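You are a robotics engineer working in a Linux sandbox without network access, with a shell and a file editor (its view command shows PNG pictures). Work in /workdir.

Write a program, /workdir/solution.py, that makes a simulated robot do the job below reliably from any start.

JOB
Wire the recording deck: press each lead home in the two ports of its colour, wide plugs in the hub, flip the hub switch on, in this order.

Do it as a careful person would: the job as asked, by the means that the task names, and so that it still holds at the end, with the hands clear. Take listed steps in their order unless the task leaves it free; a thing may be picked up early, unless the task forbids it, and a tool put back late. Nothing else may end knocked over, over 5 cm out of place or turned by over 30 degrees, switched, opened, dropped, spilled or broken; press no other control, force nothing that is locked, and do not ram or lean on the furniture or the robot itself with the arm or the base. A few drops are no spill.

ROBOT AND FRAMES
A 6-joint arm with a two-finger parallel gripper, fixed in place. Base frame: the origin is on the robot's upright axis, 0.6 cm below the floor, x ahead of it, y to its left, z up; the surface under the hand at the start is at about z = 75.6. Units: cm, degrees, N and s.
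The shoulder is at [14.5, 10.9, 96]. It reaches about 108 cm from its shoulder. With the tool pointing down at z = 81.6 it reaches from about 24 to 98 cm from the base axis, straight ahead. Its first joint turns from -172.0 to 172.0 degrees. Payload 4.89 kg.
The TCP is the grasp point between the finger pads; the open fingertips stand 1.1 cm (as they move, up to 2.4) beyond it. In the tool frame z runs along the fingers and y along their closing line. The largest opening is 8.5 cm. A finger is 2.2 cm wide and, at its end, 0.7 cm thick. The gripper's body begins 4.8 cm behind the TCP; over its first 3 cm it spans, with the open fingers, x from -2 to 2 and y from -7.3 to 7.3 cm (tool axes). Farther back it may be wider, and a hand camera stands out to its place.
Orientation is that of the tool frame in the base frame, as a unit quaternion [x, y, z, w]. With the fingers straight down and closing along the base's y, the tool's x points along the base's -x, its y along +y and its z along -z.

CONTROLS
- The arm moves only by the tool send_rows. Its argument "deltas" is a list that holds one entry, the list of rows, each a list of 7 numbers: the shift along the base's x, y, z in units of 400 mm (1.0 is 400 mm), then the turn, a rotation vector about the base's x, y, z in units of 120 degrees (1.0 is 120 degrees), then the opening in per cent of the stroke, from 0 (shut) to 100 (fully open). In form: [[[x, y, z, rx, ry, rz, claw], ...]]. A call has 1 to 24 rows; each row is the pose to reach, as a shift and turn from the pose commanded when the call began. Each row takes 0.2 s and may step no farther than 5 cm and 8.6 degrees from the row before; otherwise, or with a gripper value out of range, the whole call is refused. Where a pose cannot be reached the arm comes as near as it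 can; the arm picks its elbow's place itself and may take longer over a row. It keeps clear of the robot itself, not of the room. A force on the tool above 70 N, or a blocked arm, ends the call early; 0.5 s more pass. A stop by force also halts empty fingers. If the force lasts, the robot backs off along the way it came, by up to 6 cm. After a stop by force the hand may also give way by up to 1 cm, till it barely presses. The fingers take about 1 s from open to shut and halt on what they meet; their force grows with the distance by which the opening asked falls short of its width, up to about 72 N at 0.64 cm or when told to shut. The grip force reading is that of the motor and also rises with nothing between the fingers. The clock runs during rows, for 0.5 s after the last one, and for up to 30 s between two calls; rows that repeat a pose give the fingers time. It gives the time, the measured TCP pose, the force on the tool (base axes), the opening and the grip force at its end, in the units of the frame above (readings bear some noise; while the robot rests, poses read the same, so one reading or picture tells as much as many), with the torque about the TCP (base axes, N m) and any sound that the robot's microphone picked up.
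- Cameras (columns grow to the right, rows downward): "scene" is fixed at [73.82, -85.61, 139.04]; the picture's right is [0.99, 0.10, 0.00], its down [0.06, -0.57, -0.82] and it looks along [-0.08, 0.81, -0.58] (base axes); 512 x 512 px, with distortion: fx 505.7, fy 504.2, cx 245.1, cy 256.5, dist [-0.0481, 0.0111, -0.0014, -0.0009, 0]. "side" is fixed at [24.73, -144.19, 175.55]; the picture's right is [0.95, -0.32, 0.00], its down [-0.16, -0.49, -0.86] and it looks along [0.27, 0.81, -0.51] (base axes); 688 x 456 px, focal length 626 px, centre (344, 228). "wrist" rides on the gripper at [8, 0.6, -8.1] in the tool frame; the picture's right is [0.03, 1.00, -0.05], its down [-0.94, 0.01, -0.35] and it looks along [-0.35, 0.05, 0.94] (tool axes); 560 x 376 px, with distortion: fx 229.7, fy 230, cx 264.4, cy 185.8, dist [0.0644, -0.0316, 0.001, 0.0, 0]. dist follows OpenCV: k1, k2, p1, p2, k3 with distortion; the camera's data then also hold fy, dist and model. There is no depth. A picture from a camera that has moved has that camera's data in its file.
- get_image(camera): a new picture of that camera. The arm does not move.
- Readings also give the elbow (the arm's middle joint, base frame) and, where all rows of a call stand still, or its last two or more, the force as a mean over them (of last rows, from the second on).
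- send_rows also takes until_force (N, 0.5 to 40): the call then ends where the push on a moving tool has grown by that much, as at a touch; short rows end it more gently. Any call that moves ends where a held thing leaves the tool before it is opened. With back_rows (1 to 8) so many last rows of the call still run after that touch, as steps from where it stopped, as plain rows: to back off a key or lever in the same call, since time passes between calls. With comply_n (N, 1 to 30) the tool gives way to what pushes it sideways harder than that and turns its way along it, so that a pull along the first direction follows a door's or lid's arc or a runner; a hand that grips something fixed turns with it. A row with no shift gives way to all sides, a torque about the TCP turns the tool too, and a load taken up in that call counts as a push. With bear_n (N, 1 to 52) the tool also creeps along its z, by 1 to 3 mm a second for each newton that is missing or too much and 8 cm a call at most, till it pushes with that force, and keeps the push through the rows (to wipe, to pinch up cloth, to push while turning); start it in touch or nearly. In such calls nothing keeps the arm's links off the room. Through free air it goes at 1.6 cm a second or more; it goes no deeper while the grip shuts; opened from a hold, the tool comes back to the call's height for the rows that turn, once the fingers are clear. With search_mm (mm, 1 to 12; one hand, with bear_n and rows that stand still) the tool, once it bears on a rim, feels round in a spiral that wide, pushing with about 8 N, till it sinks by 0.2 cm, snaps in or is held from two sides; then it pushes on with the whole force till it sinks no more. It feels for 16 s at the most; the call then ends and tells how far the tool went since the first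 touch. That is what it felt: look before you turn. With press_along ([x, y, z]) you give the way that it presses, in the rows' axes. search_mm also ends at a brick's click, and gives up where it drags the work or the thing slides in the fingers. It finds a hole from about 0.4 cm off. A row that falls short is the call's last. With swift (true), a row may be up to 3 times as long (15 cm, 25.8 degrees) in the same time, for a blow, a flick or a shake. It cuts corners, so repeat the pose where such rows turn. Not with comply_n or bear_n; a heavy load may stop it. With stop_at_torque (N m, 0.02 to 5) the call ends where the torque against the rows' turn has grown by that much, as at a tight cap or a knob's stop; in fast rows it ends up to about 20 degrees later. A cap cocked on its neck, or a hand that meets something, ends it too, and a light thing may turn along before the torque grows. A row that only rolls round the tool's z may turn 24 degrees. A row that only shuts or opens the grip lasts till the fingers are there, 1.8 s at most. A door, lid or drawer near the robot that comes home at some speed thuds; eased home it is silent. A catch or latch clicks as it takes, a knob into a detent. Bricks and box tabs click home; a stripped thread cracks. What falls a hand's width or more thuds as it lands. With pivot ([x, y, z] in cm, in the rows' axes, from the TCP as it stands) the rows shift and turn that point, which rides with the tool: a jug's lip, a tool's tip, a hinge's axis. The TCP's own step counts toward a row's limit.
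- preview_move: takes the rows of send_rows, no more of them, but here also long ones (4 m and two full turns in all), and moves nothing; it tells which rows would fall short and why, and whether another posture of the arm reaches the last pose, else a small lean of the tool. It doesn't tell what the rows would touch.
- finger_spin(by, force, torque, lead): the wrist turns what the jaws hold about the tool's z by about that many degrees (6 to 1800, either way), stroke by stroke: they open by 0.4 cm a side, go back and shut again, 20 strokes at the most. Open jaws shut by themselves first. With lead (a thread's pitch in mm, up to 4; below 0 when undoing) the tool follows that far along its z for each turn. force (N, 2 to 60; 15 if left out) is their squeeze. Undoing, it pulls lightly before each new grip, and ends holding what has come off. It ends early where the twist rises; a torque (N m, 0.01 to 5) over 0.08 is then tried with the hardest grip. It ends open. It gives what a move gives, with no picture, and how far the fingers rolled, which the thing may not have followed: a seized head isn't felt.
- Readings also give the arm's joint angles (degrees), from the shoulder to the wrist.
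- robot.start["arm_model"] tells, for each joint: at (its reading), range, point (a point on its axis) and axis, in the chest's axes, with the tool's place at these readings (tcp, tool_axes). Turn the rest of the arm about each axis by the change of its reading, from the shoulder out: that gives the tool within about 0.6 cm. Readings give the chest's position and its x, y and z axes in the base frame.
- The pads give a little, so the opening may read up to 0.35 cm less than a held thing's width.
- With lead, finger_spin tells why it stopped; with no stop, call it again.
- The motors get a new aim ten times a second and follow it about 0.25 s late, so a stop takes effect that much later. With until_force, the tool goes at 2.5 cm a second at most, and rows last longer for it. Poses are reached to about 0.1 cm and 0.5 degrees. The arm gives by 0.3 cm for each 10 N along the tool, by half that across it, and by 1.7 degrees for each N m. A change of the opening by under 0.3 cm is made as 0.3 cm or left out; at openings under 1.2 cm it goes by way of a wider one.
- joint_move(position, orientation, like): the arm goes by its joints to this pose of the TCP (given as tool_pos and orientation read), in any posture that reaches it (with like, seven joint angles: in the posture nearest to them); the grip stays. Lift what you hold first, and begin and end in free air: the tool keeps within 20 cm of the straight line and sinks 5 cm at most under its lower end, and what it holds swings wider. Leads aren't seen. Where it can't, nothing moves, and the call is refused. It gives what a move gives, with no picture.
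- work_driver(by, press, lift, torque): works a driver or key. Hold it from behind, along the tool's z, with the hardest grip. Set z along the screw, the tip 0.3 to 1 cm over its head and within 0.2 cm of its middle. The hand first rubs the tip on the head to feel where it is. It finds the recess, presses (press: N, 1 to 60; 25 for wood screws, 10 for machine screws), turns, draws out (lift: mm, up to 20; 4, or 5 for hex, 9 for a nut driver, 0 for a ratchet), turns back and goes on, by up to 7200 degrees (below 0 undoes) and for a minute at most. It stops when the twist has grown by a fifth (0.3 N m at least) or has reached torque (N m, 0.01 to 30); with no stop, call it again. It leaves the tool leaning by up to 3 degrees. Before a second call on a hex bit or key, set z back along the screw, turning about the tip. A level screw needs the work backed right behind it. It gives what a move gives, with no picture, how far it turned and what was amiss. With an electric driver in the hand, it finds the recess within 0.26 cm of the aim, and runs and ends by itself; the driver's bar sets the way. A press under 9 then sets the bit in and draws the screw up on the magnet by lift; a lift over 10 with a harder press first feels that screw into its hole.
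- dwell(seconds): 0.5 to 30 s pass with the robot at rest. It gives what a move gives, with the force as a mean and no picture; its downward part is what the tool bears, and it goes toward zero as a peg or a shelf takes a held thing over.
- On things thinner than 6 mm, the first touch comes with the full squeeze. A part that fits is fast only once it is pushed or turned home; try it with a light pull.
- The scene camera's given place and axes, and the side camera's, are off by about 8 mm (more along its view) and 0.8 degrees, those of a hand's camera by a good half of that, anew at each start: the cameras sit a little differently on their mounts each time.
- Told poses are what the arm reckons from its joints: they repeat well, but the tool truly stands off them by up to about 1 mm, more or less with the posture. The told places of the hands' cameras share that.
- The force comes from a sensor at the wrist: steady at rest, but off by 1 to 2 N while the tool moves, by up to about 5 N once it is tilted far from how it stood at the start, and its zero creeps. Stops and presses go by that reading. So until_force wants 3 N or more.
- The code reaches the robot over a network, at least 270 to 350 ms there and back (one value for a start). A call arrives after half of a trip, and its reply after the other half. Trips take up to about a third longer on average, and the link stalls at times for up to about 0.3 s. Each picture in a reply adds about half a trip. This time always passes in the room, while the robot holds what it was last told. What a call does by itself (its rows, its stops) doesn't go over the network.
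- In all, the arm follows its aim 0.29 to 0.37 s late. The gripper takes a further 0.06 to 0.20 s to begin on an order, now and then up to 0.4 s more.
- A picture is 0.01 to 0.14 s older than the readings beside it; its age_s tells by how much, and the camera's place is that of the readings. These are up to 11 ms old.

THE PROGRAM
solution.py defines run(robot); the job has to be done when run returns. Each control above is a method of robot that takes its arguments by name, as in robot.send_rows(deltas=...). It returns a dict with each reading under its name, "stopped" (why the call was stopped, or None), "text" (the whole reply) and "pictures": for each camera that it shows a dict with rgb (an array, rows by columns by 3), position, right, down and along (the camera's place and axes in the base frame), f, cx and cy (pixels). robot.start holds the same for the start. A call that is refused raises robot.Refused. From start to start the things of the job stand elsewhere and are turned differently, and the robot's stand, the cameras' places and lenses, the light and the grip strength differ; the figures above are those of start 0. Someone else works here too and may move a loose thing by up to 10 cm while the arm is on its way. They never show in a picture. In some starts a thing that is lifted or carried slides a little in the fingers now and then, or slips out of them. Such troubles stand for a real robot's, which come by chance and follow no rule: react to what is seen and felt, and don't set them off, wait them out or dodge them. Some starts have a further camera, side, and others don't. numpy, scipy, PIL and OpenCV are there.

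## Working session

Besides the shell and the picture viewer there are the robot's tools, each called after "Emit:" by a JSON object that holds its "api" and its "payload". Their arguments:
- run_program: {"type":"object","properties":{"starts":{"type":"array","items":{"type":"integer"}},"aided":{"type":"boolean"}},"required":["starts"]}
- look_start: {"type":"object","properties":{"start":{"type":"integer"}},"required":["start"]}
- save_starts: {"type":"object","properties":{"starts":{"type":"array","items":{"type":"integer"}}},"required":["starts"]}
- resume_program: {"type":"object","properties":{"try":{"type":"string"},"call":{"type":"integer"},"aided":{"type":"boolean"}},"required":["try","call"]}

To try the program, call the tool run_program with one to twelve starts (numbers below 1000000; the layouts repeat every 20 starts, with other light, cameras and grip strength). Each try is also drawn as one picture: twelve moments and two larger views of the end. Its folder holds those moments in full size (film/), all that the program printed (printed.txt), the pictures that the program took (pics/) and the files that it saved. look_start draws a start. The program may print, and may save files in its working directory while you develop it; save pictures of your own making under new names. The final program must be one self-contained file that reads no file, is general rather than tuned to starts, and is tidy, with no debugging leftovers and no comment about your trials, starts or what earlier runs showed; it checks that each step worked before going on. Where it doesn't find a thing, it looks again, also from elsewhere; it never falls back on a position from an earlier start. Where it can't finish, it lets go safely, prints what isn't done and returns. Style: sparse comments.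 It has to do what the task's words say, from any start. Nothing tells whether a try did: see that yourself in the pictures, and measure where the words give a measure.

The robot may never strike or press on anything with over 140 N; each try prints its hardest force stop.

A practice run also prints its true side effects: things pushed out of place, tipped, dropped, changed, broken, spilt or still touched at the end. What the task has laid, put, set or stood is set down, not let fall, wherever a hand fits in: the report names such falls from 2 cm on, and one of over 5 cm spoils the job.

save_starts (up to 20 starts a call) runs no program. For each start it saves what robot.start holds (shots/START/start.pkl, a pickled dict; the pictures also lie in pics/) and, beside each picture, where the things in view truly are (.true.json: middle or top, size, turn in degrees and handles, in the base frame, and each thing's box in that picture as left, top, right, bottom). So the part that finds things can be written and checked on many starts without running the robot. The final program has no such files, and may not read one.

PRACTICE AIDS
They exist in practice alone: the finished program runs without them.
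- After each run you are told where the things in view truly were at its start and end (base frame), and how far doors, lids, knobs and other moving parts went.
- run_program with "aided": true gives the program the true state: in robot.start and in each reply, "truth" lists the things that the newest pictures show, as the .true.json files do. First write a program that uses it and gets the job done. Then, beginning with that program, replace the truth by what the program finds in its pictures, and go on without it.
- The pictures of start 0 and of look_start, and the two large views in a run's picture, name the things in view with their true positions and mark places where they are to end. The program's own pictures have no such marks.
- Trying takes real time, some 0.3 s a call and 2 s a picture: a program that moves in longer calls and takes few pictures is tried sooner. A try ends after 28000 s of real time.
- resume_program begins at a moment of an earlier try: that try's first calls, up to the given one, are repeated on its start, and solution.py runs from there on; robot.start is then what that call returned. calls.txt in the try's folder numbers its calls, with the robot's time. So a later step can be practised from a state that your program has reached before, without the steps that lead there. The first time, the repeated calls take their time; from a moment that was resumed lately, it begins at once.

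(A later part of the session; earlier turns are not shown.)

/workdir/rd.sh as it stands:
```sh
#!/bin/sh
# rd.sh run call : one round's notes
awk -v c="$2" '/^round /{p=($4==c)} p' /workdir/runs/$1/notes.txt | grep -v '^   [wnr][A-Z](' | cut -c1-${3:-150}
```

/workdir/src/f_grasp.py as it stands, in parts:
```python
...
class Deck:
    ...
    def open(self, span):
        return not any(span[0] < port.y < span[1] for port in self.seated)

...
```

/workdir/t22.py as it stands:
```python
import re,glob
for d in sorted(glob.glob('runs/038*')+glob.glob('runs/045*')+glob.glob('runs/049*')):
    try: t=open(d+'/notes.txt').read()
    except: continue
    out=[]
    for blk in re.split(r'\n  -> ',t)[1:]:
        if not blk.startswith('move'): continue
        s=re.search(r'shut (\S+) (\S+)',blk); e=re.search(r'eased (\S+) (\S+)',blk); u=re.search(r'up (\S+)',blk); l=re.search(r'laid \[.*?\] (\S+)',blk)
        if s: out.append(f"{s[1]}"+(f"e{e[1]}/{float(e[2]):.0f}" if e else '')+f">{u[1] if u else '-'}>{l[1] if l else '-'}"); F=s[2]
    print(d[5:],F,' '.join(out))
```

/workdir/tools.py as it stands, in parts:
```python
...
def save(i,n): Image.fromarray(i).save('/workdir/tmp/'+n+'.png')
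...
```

Emit:
{"api": "run_program", "payload": {"starts": [48,49,50,51,52,53,54,55]}}

```text
start 48: the program ran to its end; ended at 1507 s after 726 calls; force stops 0; side effects: none; picture: runs/057_start48/film.png
truly, at the start (base frame, cm): red lead middle [65.4, -4.0, 77.4]; wide red plug middle [75.5, -8.9, 77.6], turned -138.0 degrees; narrow red plug middle [71.2, -13.8, 77.6], turned -132.0 degrees; yellow lead middle [69.6, 17.4, 77.5]; wide yellow plug middle [81.0, 19.7, 77.6], turned -53.0 degrees; narrow yellow plug middle [77.3, 21.6, 77.6], turned -34.0 degrees; green lead middle [58.1, -32.2, 77.3]; wide green plug middle [64.4, -23.1, 77.6], turned -56.0 degrees; narrow green plug middle [71.1, -33.8, 77.6], turned -93.0 degrees; white lead middle [66.9, 5.2, 77.4]; wide white plug middle [76.7, -1.4, 77.6], turned -138.0 degrees; narrow white plug middle [73.6, -1.3, 77.6], turned -107.0 degrees; orange lead middle [59.4, -17.5, 77.4]; round orange plug middle [70.0, -19.2, 77.7], turned -107.0 degrees; round orange plug middle [70.3, -21.0, 77.7], turned -100.0 degrees; blue lead middle [63.5, 15.0, 77.5]
truly, at the end (base frame, cm): red lead middle [71.6, 9.5, 78.9]; wide red plug middle [77.8, -4.7, 79.6], turned 77.0 degrees; narrow red plug middle [82.3, 20.6, 79.6], turned 82.0 degrees; yellow lead middle [71.4, 8.6, 78.6]; wide yellow plug middle [78.5, -1.4, 79.6], turned -101.0 degrees; green lead middle [69.0, 6.7, 78.4]; wide green plug middle [79.1, 2.0, 79.5], turned 80.0 degrees; narrow green plug middle [80.0, 7.9, 79.5], turned 80.0 degrees; white lead middle [64.8, -16.2, 78.2]; wide white plug middle [76.0, -14.8, 79.6], turned -100.0 degrees; narrow white plug middle [74.8, -20.6, 79.6], turned -100.0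 degrees; orange lead middle [65.2, -16.6, 78.4]; round orange plug middle [76.9, -11.5, 79.6], turned -100.0 degrees; round orange plug middle [74.1, -26.6, 79.6], turned -100.0 degrees; blue lead middle [66.4, -19.0, 78.7]; round blue plug middle [77.2, -8.1, 79.6], turned -100.0 degrees

start 49: the program ran to its end; ended at 2852 s after 1386 calls; force stops 0; side effects: none; picture: runs/057_start49/film.png
truly, at the start (base frame, cm): red lead middle [71.4, -4.9, 75.8]; wide red plug middle [82.5, -4.6, 76.0], turned -81.0 degrees; narrow red plug middle [81.7, -7.7, 76.0], turned -96.0 degrees; yellow lead middle [74.2, 22.5, 75.8]; wide yellow plug middle [84.1, 25.0, 76.0], turned -100.0 degrees; narrow yellow plug middle [85.6, 18.3, 76.0], turned -102.0 degrees; green lead middle [62.6, -27.9, 75.8]; wide green plug middle [70.7, -26.1, 76.0], turned -105.0 degrees; narrow green plug middle [74.7, -26.4, 76.0], turned -63.0 degrees; white lead middle [70.4, 3.6, 75.8]; wide white plug middle [80.8, 5.3, 76.0], turned -100.0 degrees; narrow white plug middle [81.4, 0.7, 76.0], turned -115.0 degrees; orange lead middle [65.7, -15.5, 75.8]; round orange plug middle [77.5, -10.4, 76.1], turned -76.0 degrees; round orange plug middle [75.5, -20.4, 76.1], turned -82.0 degrees; blue lead middle [72.6, 11.5, 75.8]
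truly, at the end (base frame, cm): red lead middle [77.1, 10.4, 77.3]; wide red plug middle [83.6, -3.4, 78.0], turned 78.0 degrees; narrow red plug middle [87.8, 21.7, 77.9], turned 91.0 degrees; yellow lead middle [75.4, 9.2, 77.1]; wide yellow plug middle [84.4, -0.1, 77.9], turned 79.0 degrees; narrow yellow plug middle [86.8, 15.4, 77.9], turned 85.0 degrees; green lead middle [74.7, 7.0, 76.8]; wide green plug middle [84.9, 3.1, 77.9], turned 83.0 degrees; narrow green plug middle [85.6, 9.0, 77.9], turned 88.0 degrees; white lead middle [78.2, -22.2, 77.6]; wide white plug middle [82.0, -13.7, 77.9], turned -95.0 degrees; narrow white plug middle [81.0, -19.2, 77.9], turned -106.0 degrees; orange lead middle [71.3, -15.9, 76.5]; round orange plug middle [82.9, -10.2, 77.9], turned -99.0 degrees; round orange plug middle [80.2, -25.3, 77.9], turned -101.0 degrees; blue lead middle [72.5, -17.6, 76.9]

start 50: the program ran to its end; ended at 2114 s after 1002 calls; force stops 0; side effects: none; picture: runs/057_start50/film.png
truly, at the start (base frame, cm): red lead middle [63.9, -1.6, 77.2]; wide red plug middle [74.0, 4.0, 77.4], turned -80.0 degrees; narrow red plug middle [74.9, -3.1, 77.4], turned -64.0 degrees; yellow lead middle [62.9, 30.5, 77.3]; wide yellow plug middle [73.5, 33.7, 77.4], turned -72.0 degrees; narrow yellow plug middle [71.2, 36.5, 77.4], turned -73.0 degrees; green lead middle [70.1, -26.1, 76.9]; wide green plug middle [72.2, -17.3, 77.4], turned -40.0 degrees; narrow green plug middle [78.4, -17.2, 77.4], turned -68.0 degrees; white lead middle [64.4, 6.3, 77.3]; wide white plug middle [75.5, 9.1, 77.4], turned -59.0 degrees; narrow white plug middle [73.5, 9.9, 77.4], turned -69.0 degrees; orange lead middle [62.9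, -7.8, 77.2]; round orange plug middle [75.1, -5.9, 77.5], turned -87.0 degrees; round orange plug middle [71.2, -13.7, 77.5], turned -137.0 degrees; blue lead middle [64.3, 18.2, 77.2]
truly, at the end (base frame, cm): red lead middle [66.9, 18.2, 78.6]; wide red plug middle [77.5, 7.2, 79.3], turned 95.0 degrees; narrow red plug middle [73.3, 32.4, 79.3], turned 104.0 degrees; yellow lead middle [67.0, 16.9, 78.4]; wide yellow plug middle [77.0, 10.5, 79.3], turned -82.0 degrees; narrow yellow plug middle [74.4, 26.1, 79.3], turned -78.0 degrees; green lead middle [65.5, 17.1, 78.0]; wide green plug middle [76.5, 13.8, 79.3], turned 98.0 degrees; narrow green plug middle [75.4, 19.7, 79.3], turned 100.0 degrees; white lead middle [69.0, -7.0, 77.9]; wide white plug middle [79.2, -3.0, 79.3], turned -81.0 degrees; narrow white plug middle [80.0, -8.9, 79.3], turned -81.0 degrees; orange lead middle [69.7, -8.5, 78.1]; round orange plug middle [78.8, 0.4, 79.3], turned -81.0 degrees; round orange plug middle [81.3, -14.8, 79.3], turned -81.0 degrees; blue lead middle [71.5, -10.2, 78.4]

start 51: the program ran to its end; ended at 2230 s after 1095 calls; force stops 0; side effects: none; picture: runs/057_start51/film.png
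truly, at the start (base frame, cm): red lead middle [70.7, 13.7, 77.4]; wide red plug middle [80.2, 17.3, 77.6], turned -96.0 degrees; narrow red plug middle [82.3, 13.0, 77.6], turned -103.0 degrees; yellow lead middle [67.0, 44.3, 77.3]; wide yellow plug middle [77.1, 45.6, 77.6], turned -110.0 degrees; narrow yellow plug middle [77.9, 39.4, 77.6], turned -103.0 degrees; green lead middle [77.1, -12.0, 77.4]; wide green plug middle [84.5, -2.5, 77.6], turned -43.0 degrees; narrow green plug middle [85.3, -6.8, 77.6], turned -27.0 degrees; white lead middle [68.9, 18.8, 77.4]; wide white plug middle [78.7, 22.5, 77.6], turned -72.0 degrees; narrow white plug middle [80.1, 20.1, 77.6], turned -75.0 degrees; orange lead middle [71.2, -4.3, 77.4]; round orange plug middle [77.7, 5.7, 77.7], turned -37.0 degrees; round orange plug middle [80.5, 1.1, 77.7], turned -45.0 degrees; blue lead middle [67.7, 27.6, 77.4]
truly, at the end (base frame, cm): red lead middle [72.9, 27.8, 78.7]; wide red plug middle [85.2, 18.5, 79.5], turned 103.0 degrees; narrow red plug middle [77.3, 42.6, 79.5], turned 118.0 degrees; yellow lead middle [72.0, 25.9, 78.7]; wide yellow plug middle [84.3, 21.7, 79.5], turned 105.0 degrees; narrow yellow plug middle [79.3, 36.4, 79.5], turned 119.0 degrees; green lead middle [72.0, 24.3, 78.3]; wide green plug middle [83.3, 24.9, 79.5], turned 108.0 degrees; narrow green plug middle [81.1, 30.6, 79.5], turned 104.0 degrees; white lead middle [78.9, 3.5, 78.1]; wide white plug middle [88.5, 8.6, 79.5], turned -70.0 degrees; narrow white plug middle [90.2, 3.1, 79.5], turned -76.0 degrees; orange lead middle [80.2, 1.7, 78.2]; round orange plug middle [87.8, 12.0, 79.5], turned -72.0 degrees; round orange plug middle [92.5, -2.6, 79.5], turned -72.0 degrees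; blue lead middle [82.2, 0.1, 78.6]

start 52: the program ran to its end; ended at 1686 s after 844 calls; force stops 0; side effects: none; picture: runs/057_start52/film.png
truly, at the start (base frame, cm): red lead middle [44.2, 43.1, 75.8]; wide red plug middle [45.3, 53.9, 76.0], turned -24.0 degrees; narrow red plug middle [50.4, 52.6, 76.0], turned -25.0 degrees; yellow lead middle [25.5, 62.3, 75.9]; wide yellow plug middle [31.7, 72.6, 76.0], turned -14.0 degrees; narrow yellow plug middle [29.4, 70.5, 76.0], turned -27.0 degrees; green lead middle [62.2, 30.1, 75.9]; wide green plug middle [68.0, 40.9, 76.1], turned -12.0 degrees; narrow green plug middle [66.2, 37.3, 76.0], turned -17.0 degrees; white lead middle [40.2, 49.8, 75.9]; wide white plug middle [43.4, 61.6, 76.0], turned -1.0 degrees; narrow white plug middle [42.1, 58.2, 76.0], turned -9.0 degrees; orange lead middle [46.3, 33.1, 75.8]; round orange plug middle [50.9, 42.9, 76.1], turned -53.0 degrees; round orange plug middle [57.0, 38.5, 76.1], turned -58.0 degrees; blue lead middle [28.2, 57.1, 75.9]
truly, at the end (base frame, cm): red lead middle [33.5, 59.4, 77.5]; wide red plug middle [48.9, 57.5, 77.9], turned 139.0 degrees; narrow red plug middle [29.2, 74.2, 77.9], turned 140.0 degrees; yellow lead middle [34.4, 58.3, 77.0]; wide yellow plug middle [46.3, 59.7, 77.9], turned -42.0 degrees; narrow yellow plug middle [34.2, 69.9, 77.9], turned -38.0 degrees; green lead middle [34.7, 55.4, 76.7]; wide green plug middle [43.7, 61.9, 77.9], turned 139.0 degrees; narrow green plug middle [39.1, 65.7, 77.9], turned 139.0 degrees; white lead middle [52.2, 40.5, 76.6]; wide white plug middle [56.6, 50.8, 77.9], turned -41.0 degrees; narrow white plug middle [61.1, 46.8, 77.9], turned -41.0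 degrees; orange lead middle [53.2, 40.4, 76.7]; round orange plug middle [54.2, 53.2, 77.9], turned -40.0 degrees; round orange plug middle [65.9, 43.2, 77.9], turned -41.0 degrees; blue lead middle [55.5, 40.3, 77.1]

start 53: the program ran to its end; ended at 1599 s after 773 calls; force stops 0; side effects: none; picture: runs/057_start53/film.png
truly, at the start (base frame, cm): red lead middle [65.6, 4.6, 76.6]; wide red plug middle [77.1, 7.3, 76.8], turned -93.0 degrees; narrow red plug middle [75.5, 0.8, 76.8], turned -81.0 degrees; yellow lead middle [61.8, 33.1, 76.6]; wide yellow plug middle [72.3, 35.5, 76.8], turned -92.0 degrees; narrow yellow plug middle [72.7, 33.4, 76.8], turned -83.0 degrees; green lead middle [62.4, -9.1, 76.7]; wide green plug middle [74.6, -6.8, 76.8], turned -109.0 degrees; narrow green plug middle [70.0, -18.4, 76.8], turned -129.0 degrees; white lead middle [64.4, 15.0, 76.6]; wide white plug middle [76.1, 18.4, 76.8], turned -84.0 degrees; narrow white plug middle [73.2, 15.7, 76.8], turned -54.0 degrees; orange lead middle [67.1, -8.3, 76.6]; round orange plug middle [75.8, -2.2, 76.9], turned -81.0 degrees; round orange plug middle [78.7, -6.4, 76.9], turned -49.0 degrees; blue lead middle [64.0, 27.2, 76.7]
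truly, at the end (base frame, cm): red lead middle [69.7, 23.2, 78.3]; wide red plug middle [79.3, 11.0, 78.8], turned 93.0 degrees; narrow red plug middle [77.4, 36.7, 78.8], turned 96.0 degrees; yellow lead middle [68.2, 21.7, 77.8]; wide yellow plug middle [79.0, 14.4, 78.7], turned 93.0 degrees; narrow yellow plug middle [77.8, 30.2, 78.7], turned 94.0 degrees; green lead middle [68.0, 21.5, 77.5]; wide green plug middle [78.8, 17.8, 78.7], turned 94.0 degrees; narrow green plug middle [78.3, 23.8, 78.7], turned 94.0 degrees; white lead middle [69.4, -3.0, 77.3]; wide white plug middle [80.0, 0.8, 78.7], turned -86.0 degrees; narrow white plug middle [80.3, -5.2, 78.7], turned -86.0 degrees; orange lead middle [70.0, -3.5, 77.6]; round orange plug middle [80.0, 4.2, 78.8], turned -86.0 degrees; round orange plug middle [81.1, -11.1, 78.8], turned -86.0 degrees; blue lead middle [73.7, -5.5, 78.3]

start 54: the program ran to its end; ended at 1658 s after 816 calls; force stops 0; side effects: none; picture: runs/057_start54/film.png
truly, at the start (base frame, cm): red lead middle [68.8, 10.3, 75.9]; wide red plug middle [79.6, 4.6, 76.1], turned -134.0 degrees; narrow red plug middle [75.8, 5.7, 76.1], turned -88.0 degrees; yellow lead middle [63.1, 38.0, 75.9]; wide yellow plug middle [74.6, 38.1, 76.1], turned -103.0 degrees; narrow yellow plug middle [73.1, 35.6, 76.1], turned -85.0 degrees; green lead middle [66.6, -13.0, 75.9]; wide green plug middle [77.3, -10.0, 76.1], turned -85.0 degrees; narrow green plug middle [77.6, -14.2, 76.1], turned -85.0 degrees; white lead middle [67.0, 19.7, 75.9]; wide white plug middle [77.9, 21.1, 76.1], turned -60.0 degrees; narrow white plug middle [77.0, 16.0, 76.1], turned -99.0 degrees; orange lead middle [62.8,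 -8.7, 76.0]; round orange plug middle [70.0, -0.6, 76.2], turned -65.0 degrees; round orange plug middle [74.9, -7.1, 76.2], turned -95.0 degrees; blue lead middle [64.6, 26.4, 76.0]
truly, at the end (base frame, cm): red lead middle [70.1, 25.0, 78.2]; wide red plug middle [79.3, 13.3, 78.0], turned 95.0 degrees; narrow red plug middle [76.6, 38.8, 78.0], turned -82.0 degrees; yellow lead middle [67.9, 23.6, 77.1]; wide yellow plug middle [78.9, 16.6, 78.0], turned 95.0 degrees; narrow yellow plug middle [77.3, 32.4, 78.0], turned 97.0 degrees; green lead middle [67.6, 22.7, 76.9]; wide green plug middle [78.6, 20.0, 78.0], turned 96.0 degrees; narrow green plug middle [77.9, 26.0, 78.0], turned 96.0 degrees; white lead middle [69.9, -0.2, 76.6]; wide white plug middle [80.3, 3.1, 78.0], turned -84.0 degrees; narrow white plug middle [80.7, -2.9, 78.0], turned -84.0 degrees; orange lead middle [70.5, -1.6, 76.7]; round orange plug middle [80.2, 6.5, 78.0], turned -84.0 degrees; round orange plug middle [81.7, -8.8, 78.0], turned -84.0 degrees; blue lead middle [72.1, -3.8, 77.0]

start 55: the program ran to its end; ended at 2087 s after 1028 calls; force stops 0; side effects: none; picture: runs/057_start55/film.png
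truly, at the start (base frame, cm): red lead middle [61.1, -0.6, 76.6]; wide red plug middle [72.2, 0.9, 76.7], turned -89.0 degrees; narrow red plug middle [71.5, -2.6, 76.7], turned -109.0 degrees; yellow lead middle [57.8, 20.6, 76.5]; wide yellow plug middle [66.4, 27.0, 76.7], turned -77.0 degrees; narrow yellow plug middle [69.2, 22.1, 76.7], turned -57.0 degrees; green lead middle [58.1, -27.5, 76.6]; wide green plug middle [67.4, -23.0, 76.7], turned -44.0 degrees; narrow green plug middle [68.4, -25.9, 76.7], turned -83.0 degrees; white lead middle [60.4, 3.0, 76.5]; wide white plug middle [71.0, 6.3, 76.7], turned -80.0 degrees; narrow white plug middle [68.7, 9.2, 76.7], turned -68.0 degrees; orange lead middle [58.5, -15.2, 76.5]; round orange plug middle [68.8, -8.3, 76.8], turned -65.0 degrees; round orange plug middle [69.0, -14.4, 76.8], turned -65.0 degrees; blue lead middle [58.4, 13.2, 76.5]
truly, at the end (base frame, cm): red lead middle [63.4, 11.8, 78.2]; wide red plug middle [73.7, 0.8, 78.6], turned 97.0 degrees; narrow red plug middle [70.0, 26.0, 78.6], turned 106.0 degrees; yellow lead middle [62.6, 10.4, 77.9]; wide yellow plug middle [73.2, 4.0, 78.6], turned 100.0 degrees; narrow yellow plug middle [70.9, 19.8, 78.6], turned 98.0 degrees; green lead middle [62.4, 7.0, 77.3]; wide green plug middle [72.7, 7.5, 78.6], turned 97.0 degrees; narrow green plug middle [71.8, 13.5, 78.6], turned 96.0 degrees; white lead middle [65.2, -15.3, 77.3]; wide white plug middle [75.1, -9.4, 78.6], turned -82.0 degrees; narrow white plug middle [75.8, -15.3, 78.6], turned -82.0 degrees; orange lead middle [65.5, -14.0, 77.4]; round orange plug middle [74.8, -6.0, 78.6], turned -82.0 degrees; round orange plug middle [76.9, -21.2, 78.6], turned -82.0 degrees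; blue lead middle [67.2, -16.5, 77.9]
```

```bash
cd /workdir; python sm.py 057
```

```text
057_start48 45:sDD 68:mG26f 99:mB-26 132:mO-26 165:mW-16 198:mG12 wG+J nG+J wY0.9P+J nY+J 369:mR-1Hf nR+J wR+J wW+J nW+J 537:rOc3.0> rO+J rO+J rB+JJ rBP+J 712:end  
057_start49 45:sDD 68:mG26f 99:mB-26 132:mO-26 nW+JJ 202:sDD wW+JJ 263:sDD 286:mG12 nG+J wG+JJ 390:sDD 413:mY14f nY+JJ wYP+J 519:sDD 542:mR6f rO+J 607:rOb3.8> 634:rOJJJU>!pulled 683:sDD 706:rOJJJU 753:sDD 776:aOJJJU 812:sDD aO+JJ 864:sDD 887:rBJJJU>!pulled 935:sDD rB+JJ 996:rBJJJU>!pulled 1043:sDD 1067:rBJJJU>!pulled 1115:sDD rB+JJ 1176:nR0.8P#>!shut 1208:nRPJJJU 1257:sDD aR+JJ wR+JJ 1348:sDD 1371:end  
057_start50 45:sDD 68:mG26f 98:mB-26 130:mO-26 162:mW-14f 191:mW-27f 220:mG11 nG+J wG+J wY+J 354:nY>!shut 381:nY>!shut nY1.1+J 441:mR-2f nR+JJ wR+J 543:tW 572:mW-10 nW+J wW+J 671:rOc3.3> rO+J 735:rOJJJU 782:sDD 805:aOJJJU 841:sDD aO+J rB+JJ 927:sDD rB1.1P+J 988:end  
057_start51 45:sDD 68:mG23f 99:mB-26 132:mO-25 165:mW-15 wG+J nG+JJJ 273:sDD 296:mY22f wY+JJ 365:sDD nY+JJ 425:sDD 448:mR-2f nR+JJJ 519:sDD wR+JJ wW+JJ 618:sDD nW+JJ 679:sDD rO+J 738:rOb2.1> rO+JJ 805:rBJJU>!pulled 850:sDD 873:rBJJJU>!pulled 921:sDD 944:mB-21 rB+JJ 1015:rBc2.9> rBP+J 1081:end  
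057_start52 45:sDD 67:mG26 101:mB-26 134:mO-26 167:mW-14f 197:mG12f nG+J wGP+J 299:wYb3.2P> wY+J nY+J 397:mR8f 426:mW-9f nW+J wW+J 523:rOc3.0> rO+J 586:rOJJJU>!pulled 635:sDD rO+J rB+J rB+J wR+J nR+J 830:end  
057_start53 45:sDD 68:mG26f 98:mB-26 130:mO-26 163:mW-16 195:mG12 nG+J wG+J 296:mY16f nY+J wY+J 395:mR-2f nR+J wR+J wW+J nW0.8+J rO+J 600:rOb2.5> rO+J 663:rBb2.4> rB+J rB+J 759:end  
057_start54 45:sDD 68:mG26f 98:mB-27 131:mO-26 164:mW-15 197:mG12 nG+J wG+J 297:mY23f wY+J nY+J nR+J wR+J wW+J nW+J 530:rOc3.0> rO+J 595:rOJJJU>!pulled 644:sDD rO+J rB+J 737:rBb2.6P> rB+J 802:end  
057_start55 45:sDD 68:mG20f 98:mB-26 131:mO-25 164:mW-11f 195:mG12 wG+J nG+J 295:mY20f nY+J wYP+J 397:mR6Hf wW+J nW+J rO+J 535:rOb3.1P> 566:rOJJJU 612:sDD aO+J rB+JJ rBP+J 737:tR 765:wRb5.2P!landed 790:mR-2 823:mR6Hf 856:wRc3.0> wR+J 919:nRb2.6P> nR+JJJ 991:sDD 1014:end  
```

```bash
cd /workdir && for a in "54 595" "54 667" "52 586" "52 658" "55 566" "55 635" "50 735" "50 805" "50 864"; do set -- $a; ./rd.sh 057_start$1 $2 | grep -v "seat \|plan \|close\|landed\|carried"; done
```

```text
round 17 call 595 t 1234 seated 9 latched 9 slid -0.3 0.5 room 1.6
   round [ -5.38 -29.13   0.55] -52 score 0.85 grasp 0.1 cost 0.1
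  -> round orange to -20.5
   grasp cost 0.14 firm True body True gap 2.04 [-0.8   0.1   0.22] skew -0 lean 8 z 0.55 
   shut 1.2 58.5 
   held [ 0.01 -0.01  0.  ] pitch -0.2 score 0.55 kept 0.55 
      -1.35 [-1.35  0.02 -0.05] [-0.53 -0.33 -0.82] 1.2 
      -1.05 [-1.09  0.   -0.02] [-1.21 -0.57 -0.67] 1.2 
      -0.75 [-0.87 -0.02  0.03] [-4.79 -0.38 -0.23] 1.2 
      -0.45 [-0.57 -0.02  0.02] [-5.85 -0.8   1.78] 1.2 
      jab -0.72 [0.36 0.03 0.01] [-0.9  -0.03 -0.7 ] 
      0.33 [0.36 0.03 0.01] [-0.81  0.29 -0.68] 1.2 
      0.63 [0.36 0.03 0.01] [-8.56  1.23  0.32] 1.2 
      jab 0.08 [2.13 0.08 0.  ] [ 0.07  2.2  -0.7 ] 
      2.08 [2.13 0.08 0.  ] [-0.04  2.23 -0.79] 1.2 
      2.38 [2.16 0.08 0.02] [-9.31  2.54  0.61] 1.2 
      jab 1.86 [ 4.43  0.01 -0.03] [-4.57  1.85  0.8 ] 
      4.56 [ 4.43  0.01 -0.03] [-4.45  1.9   0.72] 1.2 
   pulled [-1.75  0.   -0.  ] [-0.29 -0.25 -0.78] 
   aside [ -8.   -20.25] 1
   FAILED
  shift [3.2  0.   2.75] [3.22 0.01 2.67] 26 15
round 19 call 667 t 1372 seated 9 latched 9 slid -0.3 -0.3 room 1.7
   round [-12.97 -20.37   0.55] -63 score 0.88 grasp 0.0 cost 0.5
  -> round orange to -20.5
   grasp cost 0.00 firm True body True gap 2.24 [-0.45  0.    0.22] skew 0 lean 8 z 0.55 
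   shut 1.2 58.7 
   held [-0.02  0.   -0.  ] pitch -0.1 score 0.57 kept 0.57 
      -1.35 [-1.42 -0.02  0.02] [-0.94 -0.16 -0.36] 1.2 
      -1.05 [-1.08 -0.03  0.  ] [-1.33 -1.27 -1.1 ] 1.2 
      -0.75 [-0.95 -0.02 -0.02] [-4.68 -2.17 -0.14] 1.2 
      -0.45 [-0.58 -0.03 -0.02] [-5.22 -1.35  0.25] 1.2 
      -0.15 [-0.44 -0.02  0.  ] [-10.03  -2.42   1.67] 1.2 
      jab -0.72 [ 0.08 -0.02 -0.03] [-8.91 -1.89  0.3 ] ['heard: snap']
  shift [0. 0. 0.] [0. 0. 0.] 30 24
round 17 call 586 t 1202 seated 7 latched 7 slid -0.5 -0.7 room 0.9
   round [ -4.13 -27.89   0.55] -40 score 0.91 grasp 1.0 cost 1.1
  -> round orange to -20.5
   grasp cost 0.47 firm True body True gap 1.84 [-0.45  0.2   0.22] skew 0 lean 8 z 0.55 
   shut 1.19 83.9 
   held [0.07 0.   0.  ] pitch -0.2 score 0.47 kept 0.46 
      -1.35 [-1.37 -0.02 -0.03] [ 0.28 -0.52  0.8 ] 1.19 
      -1.05 [-1.03 -0.01  0.01] [-0.11 -2.03  0.4 ] 1.19 
      -0.75 [-0.82  0.    0.05] [-2.43 -1.26  0.56] 1.19 
      -0.45 [-0.53 -0.05  0.03] [-2.95 -1.25  2.54] 1.19 
      -0.15 [-0.46 -0.04  0.03] [-8.7  -2.04  1.85] 1.19 
      jab -0.72 [-0.   -0.03  0.01] [-12.23  -1.63   3.7 ] 
      0.33 [-0.   -0.03  0.01] [-12.31  -1.48   3.54] 1.19 
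      jab -0.30 [ 1.83 -0.05 -0.06] [ 5.48 -2.79 -0.3 ] 
      1.70 [ 1.83 -0.05 -0.06] [ 5.35 -2.61 -0.46] 1.19 
      2.00 [ 1.85 -0.05 -0.04] [-5.46 -3.89  2.13] 1.19 
      jab 1.67 [ 4.33 -0.09 -0.01] [-1.46 -2.59  0.2 ] 
      4.37 [ 4.33 -0.09 -0.01] [-1.29 -2.42  0.22] 1.19 
   pulled [-1.74 -0.01 -0.02] [ 1.28 -1.27  0.31] 
   aside [ -8. -18.] 1
   FAILED
  shift [ 3.2  -0.2   2.92] [ 3.13 -0.16  2.76] 23 15
round 19 call 658 t 1340 seated 7 latched 7 slid -0.7 -1.4 room 1.8
   round [-15.32 -19.     0.55] -50 score 0.87 grasp 0.0 cost 0.5
  -> round orange to -20.5
   grasp cost 0.00 firm True body True gap 2.24 [-0.45 -0.    0.22] skew -0 lean 8 z 0.55 
   shut 1.19 83.6 
   held [ 0.    0.01 -0.  ] pitch -0.1 score 0.52 kept 0.51 
      -1.35 [-1.3   0.01  0.05] [ 0.31 -0.8   0.11] 1.19 
      -1.05 [-1.04  0.01 -0.02] [-0.37 -2.52 -0.39] 1.19 
      -0.75 [-0.78 -0.03 -0.02] [-2.22 -2.59  0.72] 1.19 
      -0.45 [-0.56  0.01  0.  ] [-3.83 -2.98  1.22] 1.19 
      -0.15 [-0.34 -0.02 -0.02] [-8.14 -2.67  2.23] 1.19 
      jab -0.61 [ 0.09 -0.04 -0.04] [-12.7   -1.91   2.2 ] ['heard: snap']
  shift [0. 0. 0.] [ 0.  0. -0.] 31 26
round 16 call 566 t 1172 seated 7 latched 7 slid -0.3 0.3 room 1.6
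   round [ -6.48 -19.38   0.55] -12 score 0.89 grasp 0.0 cost 0.0
  -> round orange to -20.5
   grasp cost 0.00 firm True body True gap 2.24 [-0.45  0.    0.22] skew 0 lean 8 z 0.55 
   shut 1.2 45.4 
   held [-0.04  0.01 -0.  ] pitch 0.1 score 0.52 kept 0.52 
      -1.35 [-1.35 -0.04  0.01] [ 0.79  1.02 -0.36] 1.2 
      -1.05 [-1.07 -0.02  0.04] [-0.3   0.23  0.58] 1.2 
      -0.75 [-0.89 -0.03  0.05] [-5.95  1.53  2.88] 1.2 
      -0.45 [-0.61 -0.03  0.06] [-6.09  0.84  2.74] 1.2 
      -0.15 [-0.54 -0.04  0.06] [-12.79   1.63   3.41] 1.2 
      jab -0.72 [ 0.22 -0.03  0.03] [-3.72  0.98 -0.  ] 
      0.33 [ 0.22 -0.03  0.03] [-4.03  0.86  0.08] 1.2 
      jab 0.08 [ 2.17 -0.   -0.03] [ 3.7   0.83 -1.2 ] 
      2.08 [ 2.17 -0.   -0.03] [ 3.55  0.53 -1.29] 1.2 
      2.38 [ 2.18 -0.01 -0.01] [-5.96  0.21  1.27] 1.2 
      jab 1.98 [ 4.7  -0.03 -0.03] [ 2.52  0.04 -1.7 ] 
      4.68 [ 4.7  -0.03 -0.03] [ 2.12  0.08 -1.97] 1.2 
   pulled [-0.18 -0.01  0.03] [-3.87  1.5   1.7 ] ['stopped in row 3: the force on the tool changed by as much a']
  shift [ 3.4  -0.2   2.59] [ 3.25 -0.08  2.69] 24 17
round 18 call 635 t 1297 seated 8 latched 7 slid 0.1 -0.6 room 1.8
  -> again orange -20.5 -0.64
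   shut 1.2 45.4 
      -0.51 [-0.6  -0.04  0.04] [-2.78 -0.39  0.8 ] 1.2 
      -0.21 [-0.46 -0.03  0.05] [-7.75  0.56  0.96] 1.2 
      jab -0.72 [ 0.04 -0.03  0.04] [-8.93  0.32  3.  ] ['heard: snap']
  shift [0. 0. 0.] [0. 0. 0.] 35 25
round 22 call 735 t 1577 seated 9 latched 9 slid -0.3 2.1 room 1.6
   round [ -5.15 -26.29   0.55] -49 score 0.91 grasp 0.1 cost 0.1
  -> round orange to -20.5
   grasp cost 0.06 firm True body True gap 2.04 [-0.45  0.1   0.22] skew -0 lean 8 z 0.55 
   shut 1.2 28.7 
   held [0.03 0.03 0.  ] pitch 0.4 score 0.53 kept 0.47 
      -1.35 [-1.37  0.06  0.02] [ 0.19  0.01 -0.17] 1.2 
      -1.05 [-1.05  0.02  0.04] [-0.16 -0.44  0.31] 1.2 
      -0.75 [-0.82 -0.03  0.07] [-3.98 -0.11  0.33] 1.2 
      -0.45 [-0.66 -0.02  0.08] [-8.74 -1.21  1.52] 1.2 
      -0.15 [-0.52 -0.03  0.04] [-11.61  -1.23   1.66] 1.2 
      jab -0.72 [0.26 0.   0.01] [-3.4   0.15  1.1 ] 
      0.33 [0.26 0.   0.01] [-3.41  0.03  1.07] 1.2 
      0.63 [0.28 0.   0.02] [-12.51   1.21   3.  ] 1.2 
      jab -0.02 [ 2.   -0.03 -0.03] [-0.5   0.03 -2.2 ] 
      1.98 [ 2.   -0.03 -0.03] [-1.02  0.16 -2.76] 1.2 
      2.28 [ 2.02 -0.03 -0.01] [-10.61   1.46  -1.29] 1.2 
      jab 1.72 [ 4.51  0.   -0.05] [ 2.73 -1.   -3.5 ] 
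      4.42 [ 4.51  0.   -0.05] [ 2.66 -1.05 -3.28] 1.2 
   pulled [-0.02  0.   -0.  ] [ 0.38 -0.23  0.5 ] ['stopped in row 3: the force on the tool changed by as much a']
  shift [ 3.   -0.2   2.43] [ 2.96 -0.03  2.51] 17 12
round 24 call 805 t 1714 seated 10 latched 9 slid 0.1 -0.4 room 1.7
  -> again orange -20.5 -0.54
   shut 1.2 28.8 
      -0.45 [-0.54 -0.02 -0.  ] [-2.68  0.24  1.33] 1.2 
      -0.15 [-0.46  0.    0.01] [-11.27   0.86   2.59] 1.2 
      jab -0.72 [ 0.02 -0.02 -0.04] [-11.18   1.63   1.8 ] 
      0.33 [ 0.02 -0.02 -0.04] [-11.3    1.58   1.71] 1.2 
      jab -0.28 [ 1.68 -0.03 -0.08] [-0.67 -0.52 -1.6 ] 
      1.72 [ 1.69 -0.03 -0.07] [-0.8  -0.5  -2.04] 1.2 
      2.02 [ 1.7  -0.04 -0.06] [-10.57   1.26  -0.35] 1.2 
      jab 1.40 [ 4.11 -0.07 -0.08] [ 0.88 -1.83 -0.9 ] 
      4.10 [ 4.11 -0.07 -0.08] [-0.28 -1.57  0.08] 1.2 
   pulled [-0.01  0.   -0.01] [0.35 0.36 0.2 ] ['stopped in row 3: the force on the tool changed by as much a']
  shift [ 2.2  -0.2   2.75] [ 2.53 -0.09  2.21] 15 11
round 26 call 864 t 1831 seated 10 latched 9 slid 0.5 -1.2 room 1.9
  -> again orange -20.5 -0.17
   shut 1.2 28.7 
      -0.03 [-0.12 -0.05  0.01] [-3.2   0.71  1.3 ] 1.2 
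      0.27 [-0.1  -0.04  0.03] [-12.6    0.66   2.75] 1.2 
      jab -0.40 [ 0.41 -0.01 -0.01] [-7.83  0.37  2.4 ] ['heard: snap']
  shift [0.2  0.   0.16] [0.21 0.   0.16] 16 14
```

```bash
cd /workdir && for s in 48 49 50 51 52 53 54 55; do echo "== $s"; tail -n 14 runs/057_start$s/notes.txt | grep "^round\|slider\|pushed" | cut -c1-130; cat runs/057_start$s/printed.txt; grep -c "pop" runs/057_start$s/notes.txt; done; sed -i "s/glob.glob('runs\/038\*')+glob.glob('runs\/045\*')+glob.glob('runs\/049\*')/glob.glob('runs\/'+__import__('sys').argv[1]+'*')/" t22.py; python t22.py 057
```

```text
== 48
round 20 call 712 t 1478 seated 12 latched 12 slid 0.5 0.4 room 1.5
  slider [ 3.37 -4.74  6.8 ] [250]
  pushed [ 0.03 -3.37 -0.02] [ 0.53 -0.11  0.7 ] ['heard: click', 'stopped in row 22: the force on the tool changed by as much ']
  slider [ 3.39 -7.67  6.8 ] [258]
0
== 49
round 41 call 1371 t 2818 seated 12 latched 12 slid 0.4 -0.1 room 1.6
  slider [ 3.39 -4.75  6.8 ] [272]
  pushed [ 0.07 -5.09  0.26] [ 0.11 10.85  3.19] 
  slider [ 3.33 -8.77  6.8 ] [262]
0
== 50
round 30 call 988 t 2083 seated 12 latched 12 slid 0.8 -1.5 room 1.9
  slider [ 3.39 -4.75  6.8 ] [277]
  pushed [ 0.02 -3.38  0.02] [0.53 2.04 0.2 ] ['heard: click', 'stopped in row 22: the force on the tool changed by as much ']
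  slider [ 3.41 -7.69  6.8 ] [259]
0
== 51
round 32 call 1081 t 2200 seated 12 latched 12 slid 2.2 -1.4 room 1.3
  slider [ 3.05 -4.99  6.8 ] [304   1   1   1   1   1   1   1   1   1   1   1   1]
  pushed [-0.01 -3.75  0.17] [ 0.7  -1.07  2.6 ] ['heard: click', 'stopped in row 22: the force on the tool changed by as much ']
  slider [ 3.24 -7.8   6.8 ] [370   2   1   1   1   1   1   1   1]
0
== 52
round 24 call 830 t 1656 seated 12 latched 12 slid -0.7 -1.4 room 1.8
  slider [ 2.96 -4.82  6.8 ] [99]
  pushed [-0.04 -3.22 -0.08] [ 1.48  0.74 -0.4 ] ['heard: click', 'stopped in row 21: the force on the tool changed by as much ']
  slider [ 3.23 -7.79  6.8 ] [141]
0
== 53
round 22 call 759 t 1570 seated 12 latched 12 slid 0.2 0.7 room 1.7
  slider [ 3.41 -4.75  6.8 ] [276]
  pushed [ 0.02 -3.38  0.07] [0.42 1.67 0.2 ] ['heard: click', 'stopped in row 22: the force on the tool changed by as much ']
  slider [ 3.42 -7.65  6.8 ] [269]
0
== 54
round 23 call 802 t 1628 seated 12 latched 12 slid -0.0 -0.4 room 1.7
  slider [ 3.22 -4.85  6.8 ] [121]
  pushed [ 0.05 -3.3   0.04] [ 0.05  1.5  -0.1 ] ['heard: click', 'stopped in row 21: the force on the tool changed by as much ']
  slider [ 3.4  -7.63  6.8 ] [240]
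0
== 55
round 29 call 991 t 2010 seated 12 latched 12 slid 2.3 4.1 room 1.5
round 30 call 1014 t 2056 seated 12 latched 12 slid 0.8 -0.5 room 1.5
  slider [ 3.38 -4.73  6.8 ] [254]
  pushed [ 0.02 -3.36 -0.03] [0.7  2.12 0.2 ] ['heard: click', 'stopped in row 22: the force on the tool changed by as much ']
  slider [ 3.42 -7.65  6.8 ] [259]
0
057_start48 54.7 0.12e0.28/11>0.28>0.28 0.25e0.33/9>0.33>0.33 0.25e0.33/9>0.33>0.33 0.25e0.33/9>0.33>0.33 0.25e0.33/9>0.33>0.33 0.25e0.33/10>0.33>0.28
057_start49 50.4 0.24e0.32/8>0.32>0.32 0.24e0.32/8>0.32>0.28 0.24e0.32/8>0.32>0.32 0.24e0.32/8>0.32>0.32 0.24e0.32/7>0.32>0.32 0.24e0.32/8>0.28>0.28
057_start50 28.6 0.29>0.29>0.29 0.29>0.29>0.29 0.29>0.29>0.2 0.29>0.29>0.29 0.29>0.29>0.29 0.29>0.29>0.29 0.29>0.29>0.24 0.29>0.29>0.29
057_start51 55.2 0.24e0.32/9>0.27>0.27 0.24e0.32/9>0.32>0.32 0.24e0.32/10>0.32>0.32 0.27e0.32/10>0.32>0.32 0.19e0.19/56>0.19>0.32 0.24e0.32/9>0.27>0.27 0.08e0.27/6>0.27>0.27
057_start52 83.3 0.2e0.32/18>0.32>0.29 0.23e0.32/18>0.29>0.29 0.0e0.17/47>0.29>0.29 0.23e0.32/14>0.29>0.29 0.23e0.32/19>0.32>0.32 0.23e0.32/15>0.32>0.32 0.23e0.32/14>0.29>0.29
057_start53 64.6 0.29e0.33/18>0.33>0.29 0.23e0.33/17>0.29>0.23 0.23e0.33/11>0.33>0.33 0.23e0.29/10>0.29>0.29 0.23e0.33/12>0.33>0.33 0.23e0.33/10>0.33>0.33 0.23e0.33/11>0.33>0.33
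057_start54 58.6 0.24e0.31/10>0.31>0.31 0.19e0.19/59>0.19>0.19 0.24e0.31/10>0.31>0.31 0.24e0.31/10>0.31>0.31 0.24e0.31/9>0.31>0.31 0.24e0.31/10>0.31>0.29
057_start55 45.9 0.29e0.32/8>0.32>0.32 0.29e0.32/7>0.32>0.32 0.29e0.32/7>0.32>0.32 0.29e0.32/7>0.32>0.32 0.29e0.32/7>0.32>0.32 0.29e0.32/7>0.32>0.32 0.29e0.32/7>0.32>0.32 0.29e0.32/7>0.32>0.32 0.29e0.32/7>0.32>0.32
```

View /workdir/runs/057_start49/film.png

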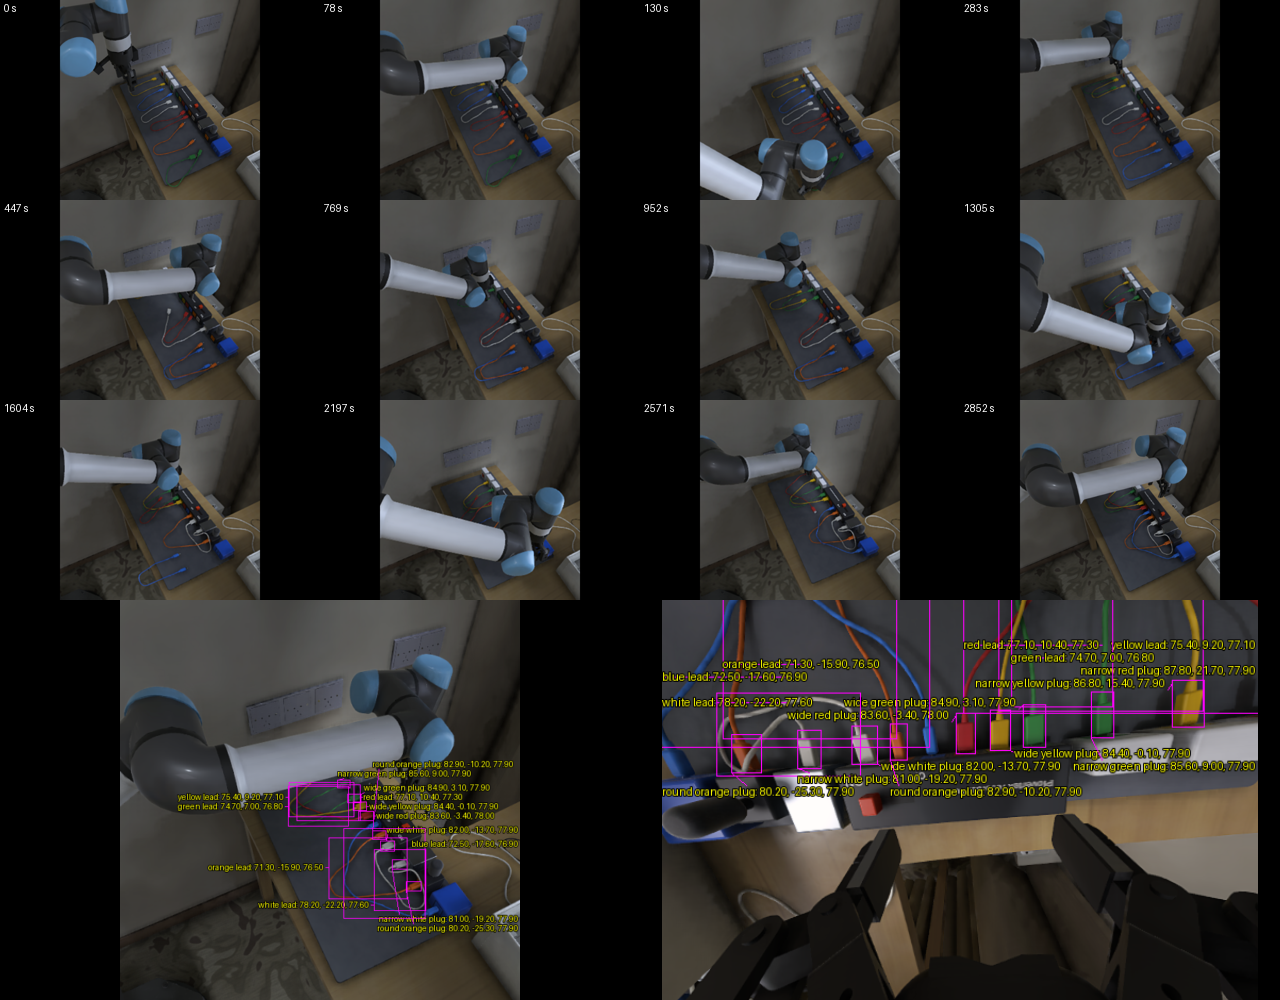

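```bash
cd /workdir && ls runs/057_start49/pics | tail -8; python - <<'E'
from PIL import Image
import glob
ims=[]
for s in (49,48):
    fs=sorted(glob.glob(f'runs/057_start{s}/pics/*wrist.png'),key=lambda f:int(f.split('/')[-1].split('_')[0]))[-4:]
    ims+=[Image.open(f).crop((100,60,440,300)).resize((510,360),Image.BICUBIC) for f in fs]
W,H=ims[0].size
s=Image.new('RGB',(W*4,H*2))
for k,i in enumerate(ims): s.paste(i,(k%4*W,k//4*H))
s.save('tmp/a.png')
E
```

```text
993_wrist.json
993_wrist.png
995_wrist.json
995_wrist.png
997_wrist.json
997_wrist.png
999_wrist.json
999_wrist.png
```

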